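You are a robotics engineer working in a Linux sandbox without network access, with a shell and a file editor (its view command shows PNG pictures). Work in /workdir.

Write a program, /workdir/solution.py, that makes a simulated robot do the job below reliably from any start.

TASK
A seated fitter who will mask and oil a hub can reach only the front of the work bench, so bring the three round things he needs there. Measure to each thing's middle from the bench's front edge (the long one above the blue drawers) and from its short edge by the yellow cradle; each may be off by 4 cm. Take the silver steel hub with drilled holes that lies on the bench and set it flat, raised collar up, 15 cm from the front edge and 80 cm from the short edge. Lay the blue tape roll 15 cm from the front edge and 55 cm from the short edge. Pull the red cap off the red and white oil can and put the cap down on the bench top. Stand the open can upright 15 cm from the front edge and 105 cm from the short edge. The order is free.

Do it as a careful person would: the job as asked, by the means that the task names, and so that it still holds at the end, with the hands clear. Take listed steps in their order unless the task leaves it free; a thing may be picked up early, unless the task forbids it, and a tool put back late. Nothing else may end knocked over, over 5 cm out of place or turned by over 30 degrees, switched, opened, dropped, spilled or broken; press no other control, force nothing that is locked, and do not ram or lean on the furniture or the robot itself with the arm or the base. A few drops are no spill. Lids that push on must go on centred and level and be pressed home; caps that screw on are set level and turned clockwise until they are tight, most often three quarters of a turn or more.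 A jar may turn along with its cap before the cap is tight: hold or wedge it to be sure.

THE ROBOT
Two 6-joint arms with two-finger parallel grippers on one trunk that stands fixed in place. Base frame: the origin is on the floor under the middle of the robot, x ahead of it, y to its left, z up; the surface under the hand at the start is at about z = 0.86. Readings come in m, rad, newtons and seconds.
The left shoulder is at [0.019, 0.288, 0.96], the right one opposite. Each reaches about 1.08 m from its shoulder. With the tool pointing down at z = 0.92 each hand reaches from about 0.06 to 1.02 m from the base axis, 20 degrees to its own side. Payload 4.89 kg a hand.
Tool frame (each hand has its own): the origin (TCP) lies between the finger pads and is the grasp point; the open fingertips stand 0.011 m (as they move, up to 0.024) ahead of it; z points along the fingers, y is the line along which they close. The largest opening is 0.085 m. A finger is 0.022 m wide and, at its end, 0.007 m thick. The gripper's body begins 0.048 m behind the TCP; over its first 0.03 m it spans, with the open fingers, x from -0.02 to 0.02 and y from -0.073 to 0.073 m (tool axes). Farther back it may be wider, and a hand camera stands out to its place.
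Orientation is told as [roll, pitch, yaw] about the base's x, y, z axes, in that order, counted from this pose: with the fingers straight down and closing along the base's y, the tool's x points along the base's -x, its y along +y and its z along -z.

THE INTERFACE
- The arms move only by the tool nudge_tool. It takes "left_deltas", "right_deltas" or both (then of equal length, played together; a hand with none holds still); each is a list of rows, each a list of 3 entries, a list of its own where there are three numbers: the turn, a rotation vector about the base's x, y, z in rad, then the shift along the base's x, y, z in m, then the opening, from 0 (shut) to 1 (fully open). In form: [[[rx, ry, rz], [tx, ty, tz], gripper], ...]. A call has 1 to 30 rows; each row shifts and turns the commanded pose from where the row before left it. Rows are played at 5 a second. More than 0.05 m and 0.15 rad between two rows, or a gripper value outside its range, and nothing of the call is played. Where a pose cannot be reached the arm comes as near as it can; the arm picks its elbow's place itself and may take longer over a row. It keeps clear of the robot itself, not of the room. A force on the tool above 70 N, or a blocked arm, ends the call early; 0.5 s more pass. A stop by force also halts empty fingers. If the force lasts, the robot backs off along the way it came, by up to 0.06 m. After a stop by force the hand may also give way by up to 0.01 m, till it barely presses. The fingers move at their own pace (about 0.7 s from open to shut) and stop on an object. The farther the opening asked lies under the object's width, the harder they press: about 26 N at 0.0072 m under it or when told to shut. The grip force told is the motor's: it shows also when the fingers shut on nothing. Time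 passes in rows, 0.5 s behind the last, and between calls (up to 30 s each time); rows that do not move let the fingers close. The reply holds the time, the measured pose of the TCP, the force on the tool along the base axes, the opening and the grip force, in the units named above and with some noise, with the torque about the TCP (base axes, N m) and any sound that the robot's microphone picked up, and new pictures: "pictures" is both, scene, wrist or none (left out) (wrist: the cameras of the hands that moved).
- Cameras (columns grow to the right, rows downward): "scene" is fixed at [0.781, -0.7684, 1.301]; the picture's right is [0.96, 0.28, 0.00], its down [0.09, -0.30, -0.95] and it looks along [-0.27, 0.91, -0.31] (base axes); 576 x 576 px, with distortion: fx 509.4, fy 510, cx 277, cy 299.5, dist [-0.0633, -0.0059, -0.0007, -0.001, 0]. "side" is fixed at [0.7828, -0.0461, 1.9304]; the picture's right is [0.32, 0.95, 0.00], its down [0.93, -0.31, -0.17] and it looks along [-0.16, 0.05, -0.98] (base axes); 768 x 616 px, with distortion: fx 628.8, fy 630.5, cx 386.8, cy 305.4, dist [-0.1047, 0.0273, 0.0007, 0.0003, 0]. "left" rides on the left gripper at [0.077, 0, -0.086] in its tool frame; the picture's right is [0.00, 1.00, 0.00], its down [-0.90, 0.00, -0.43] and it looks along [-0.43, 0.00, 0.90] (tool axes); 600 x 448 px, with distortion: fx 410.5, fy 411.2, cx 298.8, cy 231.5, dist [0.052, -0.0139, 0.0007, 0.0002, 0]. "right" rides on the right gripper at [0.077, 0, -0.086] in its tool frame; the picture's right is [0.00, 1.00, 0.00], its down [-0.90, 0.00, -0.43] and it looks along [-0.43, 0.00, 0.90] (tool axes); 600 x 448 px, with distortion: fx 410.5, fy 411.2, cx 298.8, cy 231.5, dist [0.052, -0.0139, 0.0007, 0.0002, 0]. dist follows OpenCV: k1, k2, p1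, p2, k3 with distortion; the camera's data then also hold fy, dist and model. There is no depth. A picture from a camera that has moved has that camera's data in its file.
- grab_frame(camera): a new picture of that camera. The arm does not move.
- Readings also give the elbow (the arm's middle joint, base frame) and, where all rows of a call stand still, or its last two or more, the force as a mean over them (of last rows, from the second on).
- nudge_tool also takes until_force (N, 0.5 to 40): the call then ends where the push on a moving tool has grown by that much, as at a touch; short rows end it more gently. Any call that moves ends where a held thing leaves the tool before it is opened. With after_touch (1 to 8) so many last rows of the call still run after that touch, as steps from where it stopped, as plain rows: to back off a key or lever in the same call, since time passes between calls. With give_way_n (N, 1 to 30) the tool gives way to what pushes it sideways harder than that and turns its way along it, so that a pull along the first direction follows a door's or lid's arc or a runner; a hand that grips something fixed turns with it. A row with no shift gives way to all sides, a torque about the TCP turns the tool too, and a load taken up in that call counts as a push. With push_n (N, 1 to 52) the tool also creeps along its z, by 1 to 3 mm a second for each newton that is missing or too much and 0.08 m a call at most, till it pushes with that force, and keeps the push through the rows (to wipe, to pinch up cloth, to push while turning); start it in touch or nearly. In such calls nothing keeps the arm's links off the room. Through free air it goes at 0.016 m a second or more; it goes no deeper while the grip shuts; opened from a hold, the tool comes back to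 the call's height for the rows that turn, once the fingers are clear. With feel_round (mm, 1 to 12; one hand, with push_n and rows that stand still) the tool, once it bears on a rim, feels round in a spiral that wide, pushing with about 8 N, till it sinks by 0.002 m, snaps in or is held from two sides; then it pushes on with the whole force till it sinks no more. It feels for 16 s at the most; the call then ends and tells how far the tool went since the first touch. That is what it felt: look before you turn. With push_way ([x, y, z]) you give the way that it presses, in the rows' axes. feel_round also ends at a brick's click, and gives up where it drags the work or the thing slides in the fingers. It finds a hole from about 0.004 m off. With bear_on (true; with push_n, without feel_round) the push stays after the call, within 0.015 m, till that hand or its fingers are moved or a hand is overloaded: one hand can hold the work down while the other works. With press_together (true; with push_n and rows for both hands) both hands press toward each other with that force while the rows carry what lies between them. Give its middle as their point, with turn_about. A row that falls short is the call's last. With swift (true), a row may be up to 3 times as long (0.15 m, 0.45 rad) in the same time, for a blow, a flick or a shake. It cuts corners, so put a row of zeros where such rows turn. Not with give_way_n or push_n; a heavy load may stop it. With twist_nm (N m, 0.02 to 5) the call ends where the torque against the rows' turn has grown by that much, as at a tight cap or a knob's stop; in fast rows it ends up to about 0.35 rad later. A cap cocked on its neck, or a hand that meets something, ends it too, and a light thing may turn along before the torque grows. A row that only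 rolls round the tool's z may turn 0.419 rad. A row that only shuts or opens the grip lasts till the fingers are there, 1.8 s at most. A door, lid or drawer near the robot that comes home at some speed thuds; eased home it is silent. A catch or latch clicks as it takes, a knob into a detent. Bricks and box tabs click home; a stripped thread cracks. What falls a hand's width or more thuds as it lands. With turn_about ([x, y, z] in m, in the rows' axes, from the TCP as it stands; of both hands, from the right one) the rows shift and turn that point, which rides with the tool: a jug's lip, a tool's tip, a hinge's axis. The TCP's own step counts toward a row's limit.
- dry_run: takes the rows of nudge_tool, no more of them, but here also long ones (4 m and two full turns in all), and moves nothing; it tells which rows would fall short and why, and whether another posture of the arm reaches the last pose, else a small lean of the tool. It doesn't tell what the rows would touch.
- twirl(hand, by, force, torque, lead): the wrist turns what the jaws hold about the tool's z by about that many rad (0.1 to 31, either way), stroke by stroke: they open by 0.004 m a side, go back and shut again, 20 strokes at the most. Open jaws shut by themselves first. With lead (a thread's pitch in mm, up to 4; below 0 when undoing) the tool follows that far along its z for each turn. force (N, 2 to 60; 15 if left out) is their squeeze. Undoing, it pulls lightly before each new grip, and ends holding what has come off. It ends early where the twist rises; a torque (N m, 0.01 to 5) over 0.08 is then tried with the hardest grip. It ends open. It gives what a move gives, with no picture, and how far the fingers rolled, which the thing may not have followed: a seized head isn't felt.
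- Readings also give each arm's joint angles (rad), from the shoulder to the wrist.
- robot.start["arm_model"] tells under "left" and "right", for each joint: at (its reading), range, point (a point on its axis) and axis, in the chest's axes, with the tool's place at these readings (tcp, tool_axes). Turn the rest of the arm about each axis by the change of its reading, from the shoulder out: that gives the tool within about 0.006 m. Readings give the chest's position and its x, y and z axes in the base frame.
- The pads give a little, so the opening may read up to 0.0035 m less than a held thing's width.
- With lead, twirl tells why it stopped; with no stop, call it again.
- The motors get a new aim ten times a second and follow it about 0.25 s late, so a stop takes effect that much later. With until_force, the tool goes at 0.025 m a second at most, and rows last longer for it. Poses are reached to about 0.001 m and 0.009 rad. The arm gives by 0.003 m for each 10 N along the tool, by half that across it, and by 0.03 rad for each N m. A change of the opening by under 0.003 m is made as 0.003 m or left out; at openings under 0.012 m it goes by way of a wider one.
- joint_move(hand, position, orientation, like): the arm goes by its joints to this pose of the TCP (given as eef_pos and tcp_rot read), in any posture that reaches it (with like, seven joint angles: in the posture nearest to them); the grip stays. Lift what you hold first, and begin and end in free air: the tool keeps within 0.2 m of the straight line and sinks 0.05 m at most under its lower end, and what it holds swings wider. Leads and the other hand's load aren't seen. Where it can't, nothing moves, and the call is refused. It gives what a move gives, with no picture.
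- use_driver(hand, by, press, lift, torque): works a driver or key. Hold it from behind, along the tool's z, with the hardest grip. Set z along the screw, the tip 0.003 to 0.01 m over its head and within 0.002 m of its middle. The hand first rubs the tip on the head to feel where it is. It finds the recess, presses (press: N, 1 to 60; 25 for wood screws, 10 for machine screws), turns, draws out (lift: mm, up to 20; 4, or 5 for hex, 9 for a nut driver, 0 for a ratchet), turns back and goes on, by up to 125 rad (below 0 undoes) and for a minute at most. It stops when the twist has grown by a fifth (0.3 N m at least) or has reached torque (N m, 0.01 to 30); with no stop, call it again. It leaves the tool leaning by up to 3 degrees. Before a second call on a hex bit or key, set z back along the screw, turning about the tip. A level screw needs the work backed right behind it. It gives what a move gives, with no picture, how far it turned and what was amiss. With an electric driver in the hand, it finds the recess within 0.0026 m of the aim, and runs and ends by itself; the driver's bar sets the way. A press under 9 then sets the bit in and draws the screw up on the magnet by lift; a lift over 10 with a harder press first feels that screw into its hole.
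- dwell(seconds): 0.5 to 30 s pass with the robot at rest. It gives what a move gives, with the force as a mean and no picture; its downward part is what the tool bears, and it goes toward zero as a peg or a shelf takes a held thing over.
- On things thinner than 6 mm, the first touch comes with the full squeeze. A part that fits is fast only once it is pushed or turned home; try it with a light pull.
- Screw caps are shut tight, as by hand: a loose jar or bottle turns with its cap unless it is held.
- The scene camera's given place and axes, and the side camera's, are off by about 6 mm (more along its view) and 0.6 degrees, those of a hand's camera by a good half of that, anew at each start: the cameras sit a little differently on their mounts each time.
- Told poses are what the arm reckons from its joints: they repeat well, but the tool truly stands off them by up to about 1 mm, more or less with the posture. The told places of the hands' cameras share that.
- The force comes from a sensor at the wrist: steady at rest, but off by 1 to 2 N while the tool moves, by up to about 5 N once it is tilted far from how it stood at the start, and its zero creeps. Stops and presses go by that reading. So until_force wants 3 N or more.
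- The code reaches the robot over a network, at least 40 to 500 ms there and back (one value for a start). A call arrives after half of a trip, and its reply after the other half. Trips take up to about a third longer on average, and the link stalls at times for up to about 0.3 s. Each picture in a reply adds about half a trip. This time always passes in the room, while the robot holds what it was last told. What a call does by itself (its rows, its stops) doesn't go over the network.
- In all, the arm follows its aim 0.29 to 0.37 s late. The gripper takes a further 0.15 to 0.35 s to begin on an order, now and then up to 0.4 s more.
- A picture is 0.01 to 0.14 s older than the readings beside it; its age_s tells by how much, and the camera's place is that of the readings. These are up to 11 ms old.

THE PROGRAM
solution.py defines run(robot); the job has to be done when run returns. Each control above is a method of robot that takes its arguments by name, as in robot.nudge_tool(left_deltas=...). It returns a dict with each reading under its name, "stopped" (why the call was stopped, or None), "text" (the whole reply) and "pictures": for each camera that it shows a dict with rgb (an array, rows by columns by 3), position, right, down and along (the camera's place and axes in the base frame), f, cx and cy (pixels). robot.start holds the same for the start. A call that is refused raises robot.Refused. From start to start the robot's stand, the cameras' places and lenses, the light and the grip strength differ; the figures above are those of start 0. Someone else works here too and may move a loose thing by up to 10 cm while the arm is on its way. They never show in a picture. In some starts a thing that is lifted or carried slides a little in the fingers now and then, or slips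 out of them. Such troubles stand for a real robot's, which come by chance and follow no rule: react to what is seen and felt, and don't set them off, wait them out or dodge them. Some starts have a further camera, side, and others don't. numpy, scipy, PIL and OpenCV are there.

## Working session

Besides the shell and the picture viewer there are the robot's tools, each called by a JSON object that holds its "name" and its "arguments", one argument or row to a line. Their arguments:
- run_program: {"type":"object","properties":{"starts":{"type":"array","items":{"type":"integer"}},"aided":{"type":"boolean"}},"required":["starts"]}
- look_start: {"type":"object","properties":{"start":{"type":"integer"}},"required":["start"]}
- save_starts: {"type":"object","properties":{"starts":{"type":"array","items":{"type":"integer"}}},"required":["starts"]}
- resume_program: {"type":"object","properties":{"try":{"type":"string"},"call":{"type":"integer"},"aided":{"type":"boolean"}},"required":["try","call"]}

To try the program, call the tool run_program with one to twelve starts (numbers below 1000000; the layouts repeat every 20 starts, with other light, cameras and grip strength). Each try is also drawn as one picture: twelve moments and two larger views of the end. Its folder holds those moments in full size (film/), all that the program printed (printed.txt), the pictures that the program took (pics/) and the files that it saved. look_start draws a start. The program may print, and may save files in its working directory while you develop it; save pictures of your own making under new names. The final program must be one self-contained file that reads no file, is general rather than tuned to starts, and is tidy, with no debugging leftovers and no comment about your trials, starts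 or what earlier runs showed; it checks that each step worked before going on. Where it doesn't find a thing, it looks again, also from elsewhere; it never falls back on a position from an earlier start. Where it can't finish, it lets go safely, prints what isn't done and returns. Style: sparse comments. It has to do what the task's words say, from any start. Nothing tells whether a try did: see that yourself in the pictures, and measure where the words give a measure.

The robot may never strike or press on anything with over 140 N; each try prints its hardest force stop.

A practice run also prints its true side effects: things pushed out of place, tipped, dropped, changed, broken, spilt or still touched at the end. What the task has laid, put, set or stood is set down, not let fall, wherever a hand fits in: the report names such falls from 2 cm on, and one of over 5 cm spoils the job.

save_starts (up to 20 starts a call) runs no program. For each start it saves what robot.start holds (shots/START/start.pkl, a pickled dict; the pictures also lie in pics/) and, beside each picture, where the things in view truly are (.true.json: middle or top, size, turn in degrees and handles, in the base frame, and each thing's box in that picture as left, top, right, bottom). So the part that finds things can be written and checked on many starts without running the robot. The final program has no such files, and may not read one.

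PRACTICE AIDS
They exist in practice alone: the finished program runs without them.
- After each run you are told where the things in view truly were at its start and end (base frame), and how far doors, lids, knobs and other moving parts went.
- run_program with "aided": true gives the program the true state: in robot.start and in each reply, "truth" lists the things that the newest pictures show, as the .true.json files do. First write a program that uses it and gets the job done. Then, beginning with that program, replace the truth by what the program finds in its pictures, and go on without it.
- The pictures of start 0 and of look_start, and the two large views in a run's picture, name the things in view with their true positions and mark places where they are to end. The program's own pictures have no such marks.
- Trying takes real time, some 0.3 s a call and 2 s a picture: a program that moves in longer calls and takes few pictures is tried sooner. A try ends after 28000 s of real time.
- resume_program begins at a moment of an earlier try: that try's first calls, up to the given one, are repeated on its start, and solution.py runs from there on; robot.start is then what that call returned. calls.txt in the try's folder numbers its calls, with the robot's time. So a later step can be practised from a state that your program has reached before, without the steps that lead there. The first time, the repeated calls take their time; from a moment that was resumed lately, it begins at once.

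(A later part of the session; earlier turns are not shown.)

```bash
cd /workdir && cat dev/build.sh && cat dev/motion.py
```

```text
cd /workdir; cat dev/percep.py dev/motion.py "$@" > solution.py; python3 -m py_compile solution.py
python3 - <<'PY'
import ast,builtins
t=ast.parse(open('solution.py').read()); d=set(dir(builtins)); u=set()
for n in ast.walk(t):
    if isinstance(n,ast.Name): (u if isinstance(n.ctx,ast.Load) else d).add(n.id)
    elif isinstance(n,(ast.FunctionDef,ast.ClassDef,ast.ExceptHandler)): d.add(n.name)
    elif isinstance(n,ast.arg): d.add(n.arg)
    elif isinstance(n,ast.alias): d.add(n.asname or n.name)
at={n.attr for n in ast.walk(t) if isinstance(n,ast.Attribute)}
print('undefined',u-d,'unused',d-u-at-set(dir(builtins))-{None,'run','__init__','__getattr__'})
PY


class Setback(Exception):
    """A step did not work out."""


def tool_axes(yaw, lean=0.0, spin=0.0):
    """Fingers down, spun about themselves, then leant towards the bearing yaw (degrees)."""
    return Rotation.from_euler("ZYZ", [yaw, -lean, spin], degrees=True).as_matrix() @ TOOL_DOWN


def tools_across(axis, yaw, lean, spins):
    """The tool's turns, least spun first, at which the fingers close square to the axis."""
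    tools = [tool_axes(yaw, lean, spin) for spin in sorted(spins, key=abs)]
    return [tool for tool in tools if abs(tool[:, 1] @ axis) < 0.15]


def lean_of(tool):
    return float(np.degrees(np.arccos(np.clip(-tool[2, 2], -1, 1))))


def eased(length):
    """Shares of a move that is so many full rows long, starting and ending slowly."""
    return np.diff(0.5 - 0.5 * np.cos(np.linspace(0, np.pi, int(np.pi / 2 * length) + 2)))


def gap_to_path(point, start, end):
    way = end - start
    share = np.clip((point - start) @ way / max(way @ way, 1e-9), 0, 1)
    return norm(point - start - share * way)


class Arm:
    def __init__(self, robot, side, readings):
        self.robot, self.side, self.readings = robot, side, readings
        start = robot.start
        self.base = np.array(start["arm_model"][side]["point"][0]) + start["chest position"]
        self.upright_joints = list(start[side + "_joint angles"])
        self.grip = 1.0
        picture = start["pictures"].get(side) or robot.grab_frame(camera=side)["pictures"][side]
        self.mount_error = find_mount_error(picture, self.position, self.tool, self.opening)
        rgb = np.asarray(picture["rgb"])
        grey = np.median(rgb[len(rgb) // 3:2 * len(rgb) // 3], axis=(0, 1))
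        self.gains = np.array([0.97, 1.0, 1.02]) * grey.mean() / np.maximum(grey, 1)

    @property
    def position(self):
        return np.array(self.readings[self.side + "_eef_pos"], float)

    @property
    def tool(self):
        return Rotation.from_euler("xyz", self.readings[self.side + "_tcp_rot"]).as_matrix() @ TOOL_DOWN

    @property
    def opening(self):
        return self.readings[self.side + "_opening"]

    @property
    def force(self):
        return np.array(self.readings[self.side + "_ft_force"], float)

    @property
    def wrist_flipped(self):
        return self.readings[self.side + "_joint angles"][5] * self.upright_joints[5] < 0

    def rows(self, shift, shares, turn=(0, 0, 0)):
        return [[(np.array(turn) * s).tolist(), (np.array(shift) * s).tolist(), self.grip] for s in shares]

    def play(self, rows, **options):
        for first in range(0, len(rows), 30):
            reply = self.robot.nudge_tool(**{self.side + "_deltas": rows[first:first + 30]}, **options)
            self.readings.update(reply)
            if reply["stopped"]:
                return False
        return True

    def move(self, position, tool=None, speed=0.045, **options):
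        """A straight move, at most speed metres a row; tells whether it ran without a stop."""
        shift = np.asarray(position) - self.position
        turn = np.zeros(3) if tool is None else Rotation.from_matrix(tool @ self.tool.T).as_rotvec()
        shares = eased(max(norm(shift) / speed, norm(turn) / 0.14))
        return self.play(self.rows(shift, shares, turn), **options)

    def go(self, position, tool=None, speed=0.045, **options):
        if not self.move(position, tool, speed, **options) or norm(self.position - position) > 0.012:
            raise Setback(f"the {self.side} hand did not get to {np.round(position, 2)}")

    def feel(self, position, force=4.0, speed=0.005):
        """Move until a touch that is still there on going on; tells whether there was one."""
        for _ in range(6):
            before = self.position
            if self.move(position, speed=speed, until_force=force):
                return False
            if norm(self.position - before) < 0.002:
                break
        return True

    def set_opening(self, width):
        self.grip = float(np.clip(width / FULL_OPENING, 0, 1))
        self.play(self.rows(np.zeros(3), np.zeros(3)))

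    def holds(self, name):
        return self.grip == 0 and -0.008 < self.opening - GRIP_WIDTH[name] < 0.006

    def shut_on(self, name):
        self.set_opening(0)
        if not self.holds(name):
            raise Setback(f"the fingers missed the {name}")

    def carry(self, name, *waypoints, speed=0.02):
        shifts = np.diff([self.position, *waypoints], axis=0)
        rows = [row for shift in shifts for row in self.rows(shift, eased(norm(shift) / speed))]
        if not self.play(rows) or not self.holds(name):
            raise Setback(f"the {name} slipped or met something")

    def steady_force(self):
        self.readings.update(self.robot.dwell(seconds=0.5))
        return self.force

    def look(self):
        picture = self.robot.grab_frame(camera=self.side)["pictures"][self.side]
        return View(picture, self.position, self.tool, self.opening, self.mount_error, self.gains)

    def stretch(self, position, lean=0.0):
        """The span of upper arm and forearm for this place, the tool leaning outwards."""
        s, c = np.sin(np.radians(lean)), np.cos(np.radians(lean))
        offset = np.asarray(position) - self.base
        out = np.sqrt(max(offset[:2] @ offset[:2] - WRIST_OFFSET ** 2, 0))
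        return np.hypot(out - HAND_LENGTH * s - WRIST_LINK * c, offset[2] + HAND_LENGTH * c - WRIST_LINK * s)

    def within_reach(self, position, lean=0.0):
        position = np.array(position, float)
        inwards = np.append(self.base[:2] - position[:2], 0)
        for share in np.arange(0, 0.6, 0.005):
            if self.stretch(position + share * inwards, lean) < MAX_STRETCH:
                break
        return position + share * inwards

    def facing(self, xy):
        return bearing(xy[:2] - self.base[:2])

    def change_posture(self, position, tool, joints):
        angles = Rotation.from_matrix(tool @ TOOL_DOWN.T).as_euler("xyz")
        self.readings.update(self.robot.joint_move(
            hand=self.side, position=np.asarray(position).tolist(), orientation=angles.tolist(), like=joints))
        if norm(self.position - position) > 0.012:
            raise Setback(f"the {self.side} arm did not change its posture")


class Job:
    def __init__(self, robot):
        self.robot = robot
        self.readings = dict(robot.start)
        self.left = Arm(robot, "left", self.readings)
        self.right = Arm(robot, "right", self.readings)
        self.arms = (self.left, self.right)
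        self.bench_z = NOMINAL_BENCH_Z
        self.goal, self.place = {}, {}
        self.capped, self.cap_put_down, self.cap_axis = True, False, UP
        self.hub_lifts_failed = 0

    def above(self, xy, height):
        return np.array([xy[0], xy[1], self.bench_z + height])

    # Getting about

    def rise(self, arm):
        if arm.position[2] < self.bench_z + 0.065:
            arm.move(self.above(arm.position, 0.075))
        if arm.position[2] < self.bench_z + TRAVEL_HEIGHT - 0.01:
            arm.move(arm.within_reach(self.above(arm.position, TRAVEL_HEIGHT), lean_of(arm.tool)))

    def park(self, arm):
        self.rise(arm)
        if arm.wrist_flipped:
            turning_place = self.turning_place(arm)
            arm.go(turning_place)
            arm.change_posture(turning_place, TOOL_DOWN, arm.upright_joints)
        home = self.above(arm.base[:2] * [1, 0.85] + [0.38, 0], 0.34)
        if norm(arm.position - home) > 0.02:
            arm.go(home, TOOL_DOWN)

    def turning_place(self, arm):
        return self.above(arm.base[:2] * [1, 0.7] + [0.52, 0], 0.36)

    def travel(self, arm, position, tool, **options):
        """Go over the tops of the things on the bench, then down to the position."""
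        turned = Rotation.from_matrix(tool @ arm.tool.T).magnitude() > 0.3
        if turned or norm((arm.position - position)[:2]) > 0.03:
            self.rise(arm)
            if position[2] < self.bench_z + TRAVEL_HEIGHT:
                arm.go(arm.within_reach(self.above(position, TRAVEL_HEIGHT), lean_of(tool)), tool)
        arm.go(position, tool, **options)

    def nearer_arm(self, xy):
        arm, other = sorted(self.arms, key=lambda a: norm(xy - a.base[:2]))
        self.park(other)
        return arm

    def hand_room(self, position, tool):
        """The least gap between the open hand and the standing can."""
        middles = position + HAND_BALLS[:, :3] @ tool.T
        gaps = [norm(middle[:2] - self.place.get("can", self.goal["can"])) - radius - RADIUS["can"]
                for middle, radius in zip(middles, HAND_BALLS[:, 3])
                if middle[2] - radius < self.bench_z + HEIGHT["can"]]
        return min(gaps)

    def route(self, name, start, goal):
        """Waypoints that keep a carried thing off the other things."""
        radius = RADIUS[name] + (0.03 if name == "hub" else 0.015)
        others = [(xy, min(radius + RADIUS[other], norm(xy - start) - 0.003, norm(xy - goal) - 0.003))
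                  for other, xy in self.place.items() if other != name]
        aside = heading(bearing(goal - start) + 90)
        detours = [[start + share * (goal - start) + side * offset * aside, goal]
                   for offset in (0.03, 0.06, 0.09, 0.12) for share in (0.5, 0.25, 0.75, 0) for side in (1, -1)]
        for points in [[goal]] + detours:
            legs = list(zip([start] + points, points))
            if all(gap_to_path(xy, a, b) >= room for xy, room in others for a, b in legs):
                return points
        raise Setback(f"there is no free way for the {name}")

    # Looking

    def measure_bench(self):
        x = self.left.base[0] + 0.44
        for forward, outward in ((0, 0.18), (-0.1, 0.3), (0.1, 0.3), (-0.05, 0.05), (0, 0.42)):
            self.travel(self.right, self.above([x + forward, self.right.base[1] + 0.12], 0.39), TOOL_DOWN)
            self.travel(self.left, self.above([x + forward, self.left.base[1] + outward], 0.39), TOOL_DOWN)
            views = self.left.look(), self.right.look()
            if self.read_edges(*views):
                self.touch_bench()
                if self.read_edges(*views):
                    return
        raise Setback("the bench's corner was not found")

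    def read_edges(self, corner_view, other_view):
        pieces = [find_edge(view, self.bench_z, view.position[:2], 180, (-0.3, 0.2), 20)
                  for view in (corner_view, other_view)]
        if any(piece is None for piece in pieces):
            return False
        near, far = (piece.mean(axis=0) for piece in pieces)
        lengthwise = bearing(near - far)
        along, inwards = heading(lengthwise), heading(lengthwise - 90)
        if np.abs((np.vstack(pieces) - near) @ inwards).max() > 0.015:
            return False
        short = find_edge(corner_view, self.bench_z, near, lengthwise, (-0.25, -0.01), 2)
        if short is None:
            return False
        corner = near + along * ((short.mean(axis=0) - near) @ along)
        self.goal = {name: corner + FROM_FRONT * inwards - d * along for name, d in FROM_SHORT.items()}
        return True

    def touch_bench(self):
        arm = self.left
        self.travel(arm, self.above(self.goal["tape"], 0.06), TOOL_DOWN)
        if not arm.feel(self.above(arm.position, -0.04)):
            raise Setback("the bench top was not felt")
        self.bench_z = arm.position[2] - FINGERTIP

    def detect(self, name, view):
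        if name == "tape":
            return find_tape(view, self.bench_z)
        if name == "hub":
            return find_hub([view], self.bench_z)
        return self.detect_can(view) if name == "can" else self.detect_cap(view)

    def detect_can(self, view):
        foot, top = find_can_foot(view, self.bench_z), find_seated_cap(view, self.bench_z)[0]
        if foot is None:
            return top if self.capped else None
        # A cap that slipped may have fallen back onto the can.
        if top is not None and norm(top - foot) < RADIUS["can"]:
            self.capped = True
        return foot

    def detect_cap(self, view):
        if "can" in self.place:
            view.hide(cylinder(self.above(self.place["can"], 0.075), UP, RADIUS["can"] + 0.004, 0.15))
        xy, self.cap_axis = find_loose_cap(view, self.bench_z)
        return xy

    def search(self, name):
        """Look where the thing was last seen, else behind its goal, then round about."""
        expected = self.place.get(name)
        if expected is None:
            expected = self.goal.get(name, self.goal["can"]) + [0.22, 0]
        for offset in ((0, 0), (0.08, 0.12), (0.08, -0.12), (-0.12, 0), (0.2, 0),
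                       (0, 0.3), (0, -0.3), (0.2, 0.3), (0.2, -0.3), (0, 0.6), (0, -0.6)):
            spot = np.clip(expected + offset, [0.5, -0.7], [1.0, 0.6])
            arm = self.nearer_arm(spot)
            self.rise(arm)
            arm.grip = 1.0
            # The cap is sought from more nearly above, as the can may hide it.
            lean, back = (12, 0.22) if spot[0] > 0.75 else (0, 0.07 if name == "cap" else 0.14)
            stand = [max(spot[0] - back, 0.42), spot[1]]
            self.travel(arm, arm.within_reach(self.above(stand, 0.29)), tool_axes(0, lean))
            xy = self.detect(name, arm.look())
            if xy is not None:
                self.place[name] = xy
                return xy
        self.place.pop(name, None)
        raise Setback(f"the {name} was not found")

    # One hand from above

    def choose_tool(self, arm, name, xy):
        """Lean as far as the reach needs; take the cap across its round side, clear of the can."""
        position, yaw = self.above(xy, GRIP_HEIGHT[name]), arm.facing(self.place[name])
        lean = next((a for a in (0, 8, 16, 24) if arm.stretch(position + 0.05 * UP, a) < MAX_STRETCH - 0.01), 30)
        if name != "cap":
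            return tool_axes(yaw, lean)
        return max(tools_across(self.cap_axis, yaw, lean, range(-135, 136, 15)),
                   key=lambda tool: min(self.hand_room(position, tool), 0.03))

    def reach_down(self, arm, name, aside=0.0):
        """Hover until the picture agrees with the aim, then feel down to the height of the grip."""
        for _ in range(6):
            xy = self.place[name]
            offset = aside * heading(arm.facing(xy) + 90)
< truncated lines 333-360 >
...= goal

    def move_tape(self):
        self.park(self.right)
        self.left.grip = 0.65
        self.reach_down(self.left, "tape", TAPE_WALL_RADIUS)
        self.take_to(self.left, "tape", self.goal["tape"])

    def lane_room(self, xy):
        """How far the cap at this place stays off the ways of the hub and the tape."""
        return min(gap_to_path(xy, self.place.get(name, self.goal[name]), self.goal[name]) - RADIUS[name] - 0.095
                   for name in ("hub", "tape"))

    def move_cap(self):
        """Take the cap up from where it fell and put it down out of the way."""
        start = self.place["cap"]
        arm = self.nearer_arm(start)

        def room(xy, tool):
            return min(self.hand_room(self.above(p, GRIP_HEIGHT["cap"]), tool) for p in np.linspace(start, xy, 12))

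        cleared_strip = self.goal["can"] + [0.1, 0], self.goal["tape"] + [0.1, 0]
        if gap_to_path(start, *cleared_strip) > 0.2 or room(start, self.choose_tool(arm, "cap", start)) < 0.005:
            print("The cap fell where no hand fits in safely; it stays there on the bench top.")
        else:
            arm.grip = 1.0
            self.reach_down(arm, "cap")
            start = self.place["cap"]
            spots = [xy for xy in self.cap_spots(arm, GRIP_HEIGHT["cap"] + LIFT, lean_of(arm.tool))
                     if room(xy, arm.tool) > min(room(start, arm.tool), 0.02) - 0.002]
            self.take_to(arm, "cap", max([start] + spots, key=lambda xy: min(self.lane_room(xy), 0)))
        self.cap_put_down = True

    def cap_spots(self, arm, height, lean):
        """Places behind the can in this hand's reach, the nearest first."""
        spots = [self.goal["can"] + distance * heading(angle)
                 for distance in (0.14, 0.16, 0.19) for angle in range(0, 91, 5)]
        return [xy for xy in spots if arm.stretch(self.above(xy, height), lean) < MAX_STRETCH + 0.005]

    # The can: the right hand holds its body from the side, the left takes the cap

    def level_hand(self):
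        arm = self.right
        self.park(self.left)
        self.rise(arm)
        arm.grip = 1.0
        arm.go(self.turning_place(arm), TOOL_DOWN)
        arm.change_posture(self.turning_place(arm), tool_axes(SIDE_YAW, 85, 180), SIDE_JOINTS)

    def grip_can(self, stage=0):
        """Close in by stages, looking at each. Gives the force on the empty hand."""
        arm, forwards, nearest = self.right, heading(SIDE_YAW), SIDE_STAGES[-1][0]
        for _ in range(14):
            xy = self.place["can"]
            stand_off, tolerance = SIDE_STAGES[stage]
            extra = max(min(stand_off, xy[0] - SIDE_NEAREST_X) - nearest, 0)
            target = self.above(xy - (nearest + extra) * forwards, GRIP_HEIGHT["can"] + 0.42 * extra)
            if arm.position[2] > target[2] + 0.1:
                arm.go([*target[:2], arm.position[2]])
            ahead = (arm.position - target)[:2] @ forwards
            if ahead > 0.01:
                arm.go(arm.position - ahead * np.append(forwards, 0), speed=0.02)
            arm.go(target, tool_axes(SIDE_YAW, 85, 180), 0.03)
            seen = self.detect("can", arm.look())
            if seen is None:
                raise Setback("the can is no longer in front of the hand")
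            self.place["can"] = seen
            stage = stage + 1 if norm(seen - xy) < tolerance else min(stage, 1)
            if stage == len(SIDE_STAGES):
                break
        else:
            raise Setback("the can does not keep its place")
        target = self.above(self.place["can"] + CAN_GRIP_DEPTH * forwards, GRIP_HEIGHT["can"])
        if arm.feel(target) and norm(arm.position - target) > 0.005:
            raise Setback("the fingers met something on the way to the can")
        empty = arm.steady_force()
        arm.shut_on("can")
        return empty

    def carry_can(self, empty):
        """Carry the can slowly, weighing it on the way; tells whether it stayed in the hand."""
        arm, depth = self.right, CAN_GRIP_DEPTH * heading(SIDE_YAW)
        route = self.route("can", self.place["can"], self.goal["can"])
        arm.carry("can", arm.position + LIFT * UP, speed=0.006)
        for _ in range(30):
            self.place["can"] = arm.position[:2] - depth
            load = empty - arm.steady_force()
            if load[2] < 0.5 * CAN_WEIGHT or norm(load[:2]) > 4 or not arm.holds("can"):
                return False
            if norm(route[0] - self.place["can"]) < 0.004:
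                route = route[1:]
                if not route:
                    return True
            way = route[0] - self.place["can"]
            stop = arm.position[:2] + way / np.ceil(norm(way) / 0.07)
            arm.move(self.above(stop, GRIP_HEIGHT["can"] + LIFT), speed=0.005, until_force=3)
        return False

    def pull_cap(self):
        arm, xy, lifted = self.left, self.place["can"], CAP_PULL_HEIGHT + CAP_LIFT
        yaw, axis, sighted = arm.facing(xy), UP, False
        spot = max(self.cap_spots(arm, lifted, CAP_LEAN), key=lambda xy: min(self.lane_room(xy), 0))
        arm.grip = 1.0
        for height, back in ((TRAVEL_HEIGHT, 0.05), (lifted, 0.0)):
            tool = tools_across(axis, yaw, CAP_LEAN, range(-135, 46, 15))[0]
            self.travel(arm, self.above(xy - back * heading(yaw), height), tool)
            seen, axis = find_seated_cap(arm.look(), self.bench_z)
            if seen is not None and norm(seen - self.place["can"]) < RADIUS["can"]:
                xy, sighted = seen, True
        if not sighted:
            raise Setback("the cap is not over the holding hand")
        self.feel_down(arm, "cap", self.above(xy, CAP_PULL_HEIGHT))
        empty = arm.steady_force()[2]
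        arm.shut_on("cap")
        arm.move(arm.position + 0.012 * UP, speed=0.003)
        if empty - arm.force[2] > 0.8 * CAN_WEIGHT:
            raise Setback("the cap did not come off")
        self.capped, self.place["cap"] = False, spot
        arm.carry("cap", self.above(xy, lifted), self.above(spot, lifted),
                  self.above(spot, GRIP_HEIGHT["cap"] + LIFT), speed=0.025)
        self.set_down(arm, "cap")
        self.cap_put_down = arm.holds("cap")
        arm.set_opening(FULL_OPENING)

    def move_can(self):
        self.level_hand()
        empty = self.grip_can()
        for _ in range(MAX_REGRIPS):
            if norm(self.place["can"] - self.goal["can"]) < 0.012:
                break
            arrived = self.carry_can(empty)
            self.set_down(self.right, "can")
            if not arrived:
                print("The can slid down in the fingers; gripping it anew.")
                self.right.set_opening(FULL_OPENING)
                empty = self.grip_can(len(SIDE_STAGES) - 1)
        else:
            raise Setback("the can keeps sliding")
        if self.capped:
            self.pull_cap()
            self.park(self.left)
        self.let_go(self.right)

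    # The hub: too heavy for one grip, so both hands press on its rim

    def both(self, left_shift, right_shift, speed, **options):
        shares = eased(min(max(norm(left_shift), norm(right_shift)) / speed, 19))
        reply = self.robot.nudge_tool(left_deltas=self.left.rows(left_shift, shares),
                                      right_deltas=self.right.rows(right_shift, shares), **options)
        self.readings.update(reply)
        return not reply["stopped"]

    def beside_hub(self, distance, height):
        return [self.above(self.place["hub"] + [0, side * distance], height) for side in (1, -1)]

    def both_beside_hub(self, distance, height, speed, **options):
        shifts = [p - arm.position for arm, p in zip(self.arms, self.beside_hub(distance, height))]
        return self.both(*shifts, speed, **options)

    def hub_in_reach(self, margin=0.0):
        places = self.beside_hub(HUB_STAND_OFF, HUB_HOVER)
        return all(arm.stretch(p) < MAX_STRETCH - margin for arm, p in zip(self.arms, places))

    def draw_hub_closer(self):
        """Hook the shut fingers into the bore and draw the hub to where both hands reach it."""
        arm = self.nearer_arm(self.place["hub"])
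        arm.grip = 0.0
        self.reach_down(arm, "hub")
        way = self.route("hub", self.place["hub"], self.goal["hub"])[0] - self.place["hub"]
        for _ in range(20):
            if not self.hub_in_reach(0.03):
                self.place["hub"] = self.place["hub"] + 0.01 * way / norm(way)
        arm.move(self.above(self.place["hub"], GRIP_HEIGHT["hub"]), speed=0.005, until_force=40)
        arm.move(arm.position - 0.006 * np.append(way / norm(way), 0))
        self.search("hub")

    def flank_hub(self):
        for arm, position in zip(self.arms, self.beside_hub(0.2, TRAVEL_HEIGHT)):
            self.park(arm)
            arm.grip = 1.0
        for arm, position in zip(self.arms, self.beside_hub(0.16, TRAVEL_HEIGHT)):
            arm.go(arm.within_reach(position), tool_axes(-90))
        for _ in range(5):
            xy = self.place["hub"]
            if not self.hub_in_reach() or not self.both_beside_hub(HUB_STAND_OFF, HUB_HOVER, 0.035):
                raise Setback("the hands did not get to the hub")
            seen = find_hub([arm.look() for arm in self.arms], self.bench_z)
            if seen is None:
                raise Setback("the hub is no longer between the hands")
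            self.place["hub"] = seen
            if norm(seen - xy) < 0.008:
                break
        else:
            raise Setback("the hub does not keep its place")
        for _ in range(3):
            if self.both_beside_hub(HUB_STAND_OFF, HUB_HOLD_HEIGHT + 0.001, 0.005, until_force=5):
                return
        raise Setback("the fingers met something beside the hub")

    def hub_forces(self, empty):
        """The squeeze between the hands and the weight that they bear."""
        left, right = np.array([self.left.steady_force(), self.right.force]) - empty
        return (left[1] - right[1]) / 2, -(left[2] + right[2])

    def move_hub(self):
        if not self.hub_in_reach(0.005):
            self.draw_hub_closer()
        self.flank_hub()
        route = self.route("hub", self.place["hub"], self.goal["hub"])
        empty = np.array([self.left.steady_force(), self.right.force])
        inwards, pressed = np.array([0.0, -1.0, 0.0]), 0.004
        try:
            self.both_beside_hub(RADIUS["hub"] - pressed, HUB_HOLD_HEIGHT, 0.004)
            for _ in range(4):
                missing = HUB_SQUEEZE - self.hub_forces(empty)[0]
                step = min(missing * 0.0003, 0.01, 0.022 - pressed)
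                if missing < 4:
                    break
                self.both(step * inwards, -step * inwards, 0.003)
                pressed += step
            else:
                raise Setback("the hands found no hold on the hub's rim")
            self.carry_hub(route, empty)
        finally:
            self.lower_hub(empty)
            self.both(-(pressed + 0.015) * inwards, (pressed + 0.015) * inwards, 0.006)
            self.both(0.07 * UP, 0.07 * UP, 0.03)

    def carry_hub(self, route, empty):
        lifting = self.hub_lifts_failed < 3
        if lifting:
            self.both((LIFT + HUB_SAG) * UP, (LIFT + HUB_SAG) * UP, 0.004)
        for xy in route:
            start = self.place["hub"]
            for stop in np.linspace(start, xy, int(norm(xy - start) / 0.1) + 2):
                shift = np.append(stop - (self.left.position + self.right.position)[:2] / 2, 0)
                arrived = norm(shift) < 0.005 or self.both(shift, shift, 0.016)
                self.place["hub"] = (self.left.position + self.right.position)[:2] / 2
                squeeze, weight = self.hub_forces(empty)
                if not arrived or squeeze < 0.5 * HUB_SQUEEZE or (lifting and weight < 0.8 * HUB_WEIGHT):
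                    self.hub_lifts_failed += 1
                    raise Setback("the hub slipped or met something")

    def lower_hub(self, empty):
        for _ in range(5):
            weight = self.hub_forces(empty)[1]
            if weight < 5:
                return
            height = min(arm.position[2] for arm in self.arms) - self.bench_z - HUB_HOLD_HEIGHT
            down = -(max(height, 0) + HUB_SAG * weight / HUB_WEIGHT) * UP
            self.both(down, down, 0.003, until_force=float(np.clip(weight / 2, 4, 14)))

    # The whole job

    def let_go(self, arm):
        """Set down whatever the hand holds, open it and draw it clear."""
        if arm.grip == 0:
            arm.set_opening(0)
        if arm.grip == 0 and arm.opening > 0.005:
            self.set_down(arm, "can" if arm.wrist_flipped else "tape")
            arm.set_opening(arm.opening + 0.03)
        if arm.wrist_flipped and arm.position[2] < self.bench_z + TRAVEL_HEIGHT - 0.01:
            back = np.clip(arm.position[0] - SIDE_NEAREST_X, 0, 0.08)
            arm.move(arm.position - back * np.append(heading(SIDE_YAW), 0), speed=0.015)
        self.park(arm)

    def clear_hands(self):
        for arm in self.arms:
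            try:
                self.let_go(arm)
            except (Setback, self.robot.Refused) as trouble:
                print(f"While clearing the hands: {trouble}")

    def looks_done(self, name):
        if name == "cap":
            self.search("cap")
            return self.cap_put_down
        in_place = np.abs(self.search(name) - self.goal[name]).max() < NEAR_ENOUGH
        return in_place and not (name == "can" and self.capped)

    def work(self, open_items):
        """Go over the things until a whole round of fresh looks finds nothing left to do."""
        self.measure_bench()
        for name in ("can", "hub"):
            try:
                self.search(name)
            except Setback as trouble:
                print(f"At the first look {trouble}")
        steps = {"tape": self.move_tape, "can": self.move_can, "cap": self.move_cap, "hub": self.move_hub}
        tries = dict.fromkeys(steps, 0)
        for _ in range(4):
            tries_before = dict(tries)
            for name, step in steps.items():
                open_items.add(name)
                while tries[name] < MAX_TRIES and not (name == "cap" and self.capped):
                    try:
                        if self.looks_done(name):
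                            open_items.remove(name)
                            break
                        step()
                    except (Setback, self.robot.Refused) as trouble:
                        print(f"Setback: {trouble}")
                        self.clear_hands()
                    tries[name] += 1
            if tries == tries_before:
                return


def run(robot):
    job = Job(robot)
    open_items = set(RADIUS)
    try:
        job.work(open_items)
    except (Setback, robot.Refused) as trouble:
        print(f"Gave up: {trouble}")
    finally:
        job.clear_hands()
    print("Not done: " + ", ".join(sorted(open_items)) if open_items else "All done.")
```

```bash
cd /workdir && cat dev/percep.py
```

```text
"""Bring the tape roll, the opened oil can and the hub to the front of the work bench."""
import cv2
import numpy as np
from scipy.optimize import least_squares
from scipy.spatial.transform import Rotation

NOMINAL_BENCH_Z = 0.86
FROM_FRONT = 0.15
FROM_SHORT = {"tape": 0.55, "hub": 0.80, "can": 1.05}
NEAR_ENOUGH = 0.022
MAX_TRIES, MAX_REGRIPS = 8, 12

RADIUS = {"tape": 0.056, "hub": 0.095, "can": 0.033, "cap": 0.031}
HEIGHT = {"tape": 0.025, "can": 0.162, "cap": 0.044}
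GRIP_WIDTH = {"tape": 0.019, "can": 0.065, "cap": 0.065}
GRIP_HEIGHT = {"tape": 0.028, "hub": 0.036, "can": 0.083, "cap": 0.033}
TAPE_WALL_RADIUS = 0.047
CAN_WEIGHT, CAN_GRIP_DEPTH = 3.4, 0.005
CAP_SEAT, CAP_PULL_HEIGHT, CAP_LIFT, CAP_LEAN = 0.130, 0.156, 0.054, 25
HUB_FLANGE, HUB_WEIGHT, HUB_SQUEEZE, HUB_SAG = 0.014, 30.0, 50.0, 0.009
HUB_STAND_OFF, HUB_HOVER, HUB_HOLD_HEIGHT = 0.113, 0.065, 0.0128
# One quarter of the flange: distance from the middle, angle in degrees, radius.
HUB_HOLES = [(0.066, 0, 0.013), (0.078, 30, 0.006), (0.054, 45, 0.0047), (0.078, 60, 0.006)]

UP = np.array([0.0, 0.0, 1.0])
TOOL_DOWN = np.diag([-1.0, 1.0, -1.0])
FINGERTIP = 0.011
FULL_OPENING = 0.085
# Balls round the open fingers, knuckles, camera and body: place in tool axes, radius.
HAND_BALLS = np.array([[0, 0.046, 0, 0.012], [0, -0.046, 0, 0.012], [0, 0.05, -0.06, 0.025],
                       [0, -0.05, -0.06, 0.025], [0.077, 0, -0.09, 0.035], [0, 0, -0.13, 0.045]])
HAND_LENGTH, WRIST_LINK, WRIST_OFFSET, MAX_STRETCH = 0.242, 0.1, 0.133, 0.792
TRAVEL_HEIGHT, LIFT = 0.26, 0.018
# The level grip, camera on top, needs the wrist flipped and room in front of the trunk.
SIDE_JOINTS, SIDE_YAW, SIDE_NEAREST_X = [0, 0.3, 0, 1.9, 0.6, -1.3, 0], -10, 0.49
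# Stand-offs from the can, and how well the picture there must agree with the aim.
SIDE_STAGES = [(0.16, 0.03), (0.125, 0.02), (0.095, 0.012), (0.065, 0.006)]


def norm(v):
    return float(np.linalg.norm(v))


def heading(degrees):
    a = np.radians(degrees)
    return np.stack([np.cos(a), np.sin(a)], axis=-1)


def bearing(v):
    return float(np.degrees(np.arctan2(v[1], v[0])))


class View:
    """A picture from a hand camera, with the hand's own fingers masked out."""

    def __init__(self, picture, tcp, tool, opening, mount_error=(0, 0, 0), gains=1.0):
        self.rgb = (np.asarray(picture["rgb"]) * gains).astype(np.float32)
        self.position = np.array(picture["position"], float) + tool @ mount_error
        self.axes = np.array([picture[k] for k in ("right", "down", "along")], float)
        self.matrix = np.array([[picture["f"], 0, picture["cx"]],
                                [0, picture.get("fy", picture["f"]), picture["cy"]],
                                [0, 0, 1]], float)
        self.dist = np.array(picture.get("dist", np.zeros(5)), float)
        self.clear = np.zeros(self.rgb.shape[:2], np.uint8)
        self.clear[2:-2, 2:-2] = 1
        inner = opening / 2 - 0.004
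        tip = 0.03 - 0.16 * opening
        for side in (-1, 1):
            outline = [(inner, tip), (inner + 0.016, tip), (inner, -0.035), (inner + 0.04, -0.035)]
            corners = np.array([[x, side * y, z] for y, z in outline for x in (-0.016, 0.016)])
            self.hide(tcp + corners @ tool.T)

    def hide(self, points):
        cv2.fillConvexPoly(self.clear, cv2.convexHull(self.pixels(points).astype(np.int32)), 0)

    def slopes(self, points):
        local = (points - self.position) @ self.axes.T
        return local[..., :2] / np.maximum(local[..., 2:], 1e-3)

    def pixels(self, points):
        x, y = np.moveaxis(np.clip(self.slopes(points), -1.5, 1.5), -1, 0)
        k1, k2, p1, p2, k3 = self.dist
        r2 = np.minimum(x * x + y * y, 1.5)
        gain = 1 + r2 * (k1 + r2 * (k2 + r2 * k3))
        bent = np.stack([x * gain + 2 * p1 * x * y + p2 * (r2 + 2 * x * x),
                         y * gain + 2 * p2 * x * y + p1 * (r2 + 2 * y * y)], axis=-1)
        return (bent * self.matrix.diagonal()[:2] + self.matrix[:2, 2]).astype(np.float32)

    def unbend(self, pixels):
        pixels = np.asarray(pixels, float).reshape(-1, 1, 2)
        return cv2.undistortPoints(pixels, self.matrix, self.dist)[:, 0]

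    def on_plane(self, slope, z):
        ray = np.append(slope, 1) @ self.axes
        return (self.position + ray * (z - self.position[2]) / min(ray[2], -0.05))[:2]

    def sample(self, xy, z):
        """Log colours at a grid of points on a level plane, and where they are valid."""
        pixels = self.pixels(np.dstack([xy, np.full(xy.shape[:2], z)]))
        smooth = cv2.GaussianBlur(np.log(self.rgb + 12), (0, 0), 0.8)
        colours = cv2.remap(smooth, pixels, None, cv2.INTER_LINEAR)
        valid = cv2.remap(self.clear, pixels, None, cv2.INTER_NEAREST)
        return colours, cv2.erode(valid, np.ones((5, 5), np.uint8)).astype(np.float32)

    def mask(self, colour):
        r, g, b = np.moveaxis(cv2.GaussianBlur(self.rgb, (0, 0), 0.8), -1, 0)
        if colour == "red":
            hit = (r - np.maximum(g, b) > 0.3 * r + 6) & (g - b < 0.25 * (r - b))
        else:
            hit = (b - r > 0.38 * b + 4) & (b - g > 0.2 * b)
        return hit.astype(np.uint8) & self.clear

    def blobs(self, colour):
        """Yield each patch's outline, which of its points are true edges, and its solidity."""
        mask = cv2.morphologyEx(self.mask(colour), cv2.MORPH_OPEN, np.ones((3, 3), np.uint8))
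        inside = cv2.erode(self.clear, np.ones((5, 5), np.uint8))
        for outline in cv2.findContours(mask, cv2.RETR_EXTERNAL, cv2.CHAIN_APPROX_NONE)[0]:
            area = cv2.contourArea(outline)
            if area > 150:
                free = inside[outline[:, 0, 1], outline[:, 0, 0]] > 0
                yield self.unbend(outline), free, area / cv2.contourArea(cv2.convexHull(outline))


def find_mount_error(picture, tcp, tool, opening):
    """How far the camera sits off its told place (tool axes), from the open fingers' outline."""
    view = View(picture, tcp, tool, opening)
    level = cv2.GaussianBlur(np.log(view.rgb.mean(axis=-1) + 12), (0, 0), 1.2)
    y, half, margin = opening / 2, 0.0106, 0.0006
    edges = [((0.009, y, FINGERTIP), (-0.009, y, FINGERTIP), (0, -margin, 0)),
             ((half, y + 0.001, FINGERTIP), (half, y + 0.006, FINGERTIP), (margin, 0, 0)),
             ((-half, y, 0.008), (-half, y, -0.012), (0, -margin, 0))]
    steps = np.mgrid[-14:15, -12:13, -16:17].reshape(3, -1).T * 0.001

    def brightness(points):
        pixels = view.pixels(tcp + (points - steps[:, None]) @ tool.T)
        return cv2.remap(level, pixels, None, cv2.INTER_LINEAR, borderMode=cv2.BORDER_REPLICATE)

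    contrast = np.zeros(len(steps))
    for start, end, outwards in edges:
        line = np.linspace(start, end, 6)
        for mirror in ([1, 1, 1], [1, -1, 1]):
            rise = brightness((line + outwards) * mirror) - brightness((line - outwards) * mirror)
            contrast += np.sqrt(np.maximum(rise.mean(axis=1), 0))
    return steps[contrast.argmax()] if contrast.max() > 3 else np.zeros(3)


def cylinder(middle, axis, radius, length):
    """Points on both rims."""
    u = np.cross(axis, [1.0, 0, 0] if abs(axis[2]) > 0.7 else UP)
    u /= norm(u)
    rim = radius * heading(np.arange(0, 360, 6)) @ np.array([u, np.cross(axis, u)])
    return np.vstack([middle + rim + end * length * axis for end in (-0.5, 0.5)])


def fit_outline(view, outline, free, model, guess, ways=None):
    """Fit a convex model to a patch by their extents; gives the parameters and the misfit in m."""
    ways = heading(np.arange(0, 360, 10)) if ways is None else ways
    extents = outline @ ways.T
    seen = free[extents.argmax(axis=0)]
    if seen.sum() < 14:
        return guess, np.inf
    extents, ways = extents.max(axis=0)[seen], ways[seen]

    def misfit(parameters):
        return (view.slopes(model(parameters)) @ ways.T).max(axis=0) - extents

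    fit = least_squares(misfit, guess, loss="soft_l1", f_scale=0.005, max_nfev=30)
    depth = abs((model(fit.x).mean(axis=0) - view.position) @ view.axes[2])
    return fit.x, float(np.percentile(np.abs(fit.fun), 85) * max(depth, 0.1))


def best_fit(fits, limit):
    fits = [fit for fit in fits if fit[1] < limit]
    return min(fits, key=lambda fit: fit[1])[0] if fits else None


def find_tape(view, bench_z):
    z = bench_z + HEIGHT["tape"] / 2

    def model(xy):
        return cylinder(np.append(xy, z), UP, RADIUS["tape"], HEIGHT["tape"])

    return best_fit([fit_outline(view, outline, free, model, view.on_plane(outline.mean(axis=0), z))
                     for outline, free, _ in view.blobs("blue")], 0.0045)


def find_cap(view, bench_z, heights, limit):
    """The cap's place and axis; heights holds that of its middle for each tilt that is tried."""
    def axis(turn, tilt):
        upwards, sideways = heading(tilt)
        return np.append(sideways * heading(turn), upwards)

    def model(x, y, turn, tilt):
        return cylinder(np.array([x, y, bench_z + heights[tilt]]), axis(turn, tilt), RADIUS["cap"], HEIGHT["cap"])

    guesses = [(turn, tilt) for tilt in heights for turn in range(20, 360, 60 if tilt else 360)]
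    fits = []
    for outline, free, solidity in view.blobs("red"):
        xy = view.on_plane(outline.mean(axis=0), bench_z + heights[0])
        for turn, tilt in guesses if solidity > 0.85 else []:
            pose, misfit = fit_outline(view, outline, free, lambda p: model(*p, tilt), [*xy, turn])
            doubt = 0.0007 if tilt % 90 else 0
            fits.append(((pose[:2], axis(pose[2], tilt)), misfit + doubt))
    return best_fit(fits, limit) or (None, UP)


def find_seated_cap(view, bench_z):
    return find_cap(view, bench_z, dict.fromkeys((0, 20, 40), CAP_SEAT + HEIGHT["cap"] / 2), 0.0035)


def find_loose_cap(view, bench_z):
    return find_cap(view, bench_z, {0: HEIGHT["cap"] / 2, 25: 0.033, 90: 0.032}, 0.0027)


def find_can_foot(view, bench_z):
    """The standing can, by the lower edge of its red band under the white label."""
    def model(xy):
        return cylinder(np.append(xy, bench_z + 0.005), UP, RADIUS["can"] - 0.0005, 0.004)

    fits = []
    for outline, free, solidity in view.blobs("red"):
        guess = view.on_plane(outline.mean(axis=0), bench_z + 0.015)
        foot, above = view.slopes(np.array([[*guess, bench_z], [*guess, bench_z + 0.02]]))
        ways = heading(bearing(foot - above) + np.arange(-75, 76, 10))
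        if solidity < 0.85:
            fits.append(fit_outline(view, outline, free, model, guess, ways))
    return best_fit(fits, 0.0015)


def hub_pattern(turn, cell):
    """Edge normals, dark to bright, of the flange's holes."""
    half = round(0.09 / cell)
    grid = np.dstack(np.mgrid[-half:half + 1, -half:half + 1]) * cell
    pattern = np.zeros(grid.shape, np.float32)
    for distance, angle, radius in HUB_HOLES:
        for quarter in range(0, 360, 90):
            offset = grid - distance * heading(turn + angle + quarter)
            r = np.linalg.norm(offset, axis=-1, keepdims=True) + 1e-9
            pattern += offset / r * np.exp(-0.5 * ((r - radius) / (0.7 * cell)) ** 2)
    return pattern


def find_hub(views, bench_z, cell=0.002):
    """Match the hole pattern in the pictures, flattened onto the flange's plane."""
    middle = np.mean([view.on_plane([0, 0], bench_z) for view in views], axis=0)
    half = round(min(max(view.position[2] for view in views) - bench_z + 0.05, 0.5) / cell)
    grid = middle + np.dstack(np.mgrid[-half:half + 1, -half:half + 1]) * cell
    edges = np.zeros(grid.shape, np.float32)
    seen = np.zeros(grid.shape[:2], np.float32)
    for view in views:
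        colours, valid = view.sample(grid, bench_z + HUB_FLANGE)
        slope = np.dstack(np.gradient(colours.mean(axis=-1)))
        edges += slope * (valid / (np.linalg.norm(slope, axis=-1) + 0.04))[..., None]
        seen += valid
    best, place = 0.34, None
    for turn in range(0, 90, 3):
        pattern = hub_pattern(turn, cell)
        weight = np.linalg.norm(pattern, axis=-1)
        visible = cv2.filter2D(seen, -1, weight, borderType=cv2.BORDER_CONSTANT)
        match = sum(cv2.filter2D(edges[..., k], -1, pattern[..., k], borderType=cv2.BORDER_CONSTANT)
                    for k in (0, 1))
        score = match / (visible + 0.15 * weight.sum())
        if score.max() > best:
            best, place = score.max(), grid[np.unravel_index(score.argmax(), score.shape)]
    return place


def find_edge(view, bench_z, origin, outwards, span, sweep):
    """The straight edge where the bright bench top ends, about square to the bearing outwards.

    Gives points on it. span is the stretch of the edge to use, counted from origin.
    """
    across = np.arange(-0.45, 0.45, 0.002)
    along = np.arange(*span, 0.004)
    best, points = 0.6, None
    for angle in outwards + np.arange(-sweep, sweep + 0.1, 0.5):
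        grid = (origin + across[:, None, None] * heading(angle)
                + along[None, :, None] * heading(angle + 90))
        colours, valid = view.sample(grid, bench_z)
        level = colours.min(axis=-1)
        valid = valid[:-4] * valid[4:]
        if valid.sum() < 1000:
            continue
        bright = level[:-4] > np.percentile(level[:-4][valid > 0], 75) - 0.5
        drop = np.clip((level[:-4] - level[4:]) / 0.25, -1, 4) * valid * bright
        score = (np.minimum(drop, 1) + 0.05 * drop).sum(axis=1) / np.maximum(valid.sum(axis=1), 0.5 * len(along))
        row = score.argmax()
        if score[row] > best:
            best, points = score[row], grid[row + 2][drop[row] > 0.5]
    return points
```

```bash
cd /workdir && sed -n 325,365p dev/motion.py; cat dev/ed.py; cat dev/logwrap.py
```

```text
            self.place[name] = seen
            if norm(seen - xy) < 0.006:
                self.feel_down(arm, name, self.above(seen + offset, GRIP_HEIGHT[name]))
                return
        raise Setback(f"the {name} does not keep its place")

    def feel_down(self, arm, name, target):
        if arm.feel(target, 5) and arm.position[2] > target[2] + 0.004:
            raise Setback(f"the fingers met something above the {name}")

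    def set_down(self, arm, name):
        arm.feel(self.above(arm.position, GRIP_HEIGHT[name] - 0.012), speed=0.003)

    def take_to(self, arm, name, goal):
        """Grip what is between the fingers, carry it just above the bench and set it down."""
        offset = arm.position[:2] - self.place[name]
        route = self.route(name, self.place[name], goal)
        arm.shut_on(name)
        arm.carry(name, arm.position + LIFT * UP, speed=0.008)
        arm.carry(name, *(self.above(xy + offset, GRIP_HEIGHT[name] + LIFT) for xy in route))
        self.set_down(arm, name)
        arm.set_opening(GRIP_WIDTH[name] + 0.03)
        self.place[name] = goal

    def move_tape(self):
        self.park(self.right)
        self.left.grip = 0.65
        self.reach_down(self.left, "tape", TAPE_WALL_RADIUS)
        self.take_to(self.left, "tape", self.goal["tape"])

    def lane_room(self, xy):
        """How far the cap at this place stays off the ways of the hub and the tape."""
        return min(gap_to_path(xy, self.place.get(name, self.goal[name]), self.goal[name]) - RADIUS[name] - 0.095
                   for name in ("hub", "tape"))

    def move_cap(self):
        """Take the cap up from where it fell and put it down out of the way."""
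        start = self.place["cap"]
        arm = self.nearer_arm(start)

        def room(xy, tool):
def rep(s,a,b):
    assert s.count(a)==1,(s.count(a),a)
    return s.replace(a,b)
def between(s,a,b,new):
    i=s.index(a); j=s.index(b,i)
    return s[:i]+new+s[j:]


# ---- development wrapper ----
import pickle as _pk, sys as _sys
_run=run; _log=open('log.txt','w')
class _P:
    def __init__(s,r): s.r=r; s.start=r.start; s.Refused=r.Refused; s.n=0; s.T={}; s.t=0
    def __getattr__(s,k):
        def f(**a):
            fr=_sys._getframe(1); names=[]
            while fr and len(names)<5:
                if fr.f_code.co_name not in ('play','move','go','run','<listcomp>','work'): names.append(fr.f_code.co_name)
                if fr.f_code.co_name=='run': break
                fr=fr.f_back
            rep=getattr(s.r,k)(**a); s.n+=1; s.t=rep.get('time',s.t)
            for t in rep.get('truth') or []:
                if 'centre' in t and 'tilt' in t:
                    o=s.T.get(t['name'])
                    if o and t['name']!='bolt' and norm(np.array(o['centre'])-t['centre'])>.002: print('   TRUE',t['name'],t['centre'],t['yaw'],t['tilt'],file=_log)
                    s.T[t['name']]=t
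            hs=[h for h in ('left','right') if h+'_deltas' in a or a.get('hand')==h] or (['left','right'] if k=='dwell' else [])
            txt=' | '.join('%s %s F%s o%.4f/%.0f'%(h[0],rep[h+'_eef_pos'],rep[h+'_ft_force'],rep[h+'_opening'],rep[h+'_finger_force']) for h in hs).replace(', ',' ')
            snd=[l for l in rep['text'].split('\n') if 'sound' in l.lower() or 'hear' in l.lower()]
            print(s.n,s.t,'<'.join(names[:3]),a.get('camera',''),txt,(rep['stopped'] or '')[:120],*snd,file=_log,flush=True)
            return rep
        return f
def _wrap(n):
    g=globals()[n]
    def f(*a,**k):
        r=g(*a,**k); q=np.concatenate(r) if isinstance(r,tuple) and r[0] is not None else None if isinstance(r,tuple) else r
        print('     ',n,q if q is None or isinstance(q,bool) else np.round(q,4).tolist(),file=_log)
        if q is None: _pk.dump([vars(v) for v in a[0]] if isinstance(a[0],list) else vars(a[0]),open('miss_%s_%d.pkl'%(n,_p.n),'wb'))
        return r
    globals()[n]=f
for _n in ('find_tape','find_hub','find_seated_cap','find_loose_cap','find_can_foot','find_mount_error'): _wrap(_n)
def run(robot):
    global _p
    _p=_P(robot); _run(_p)
```

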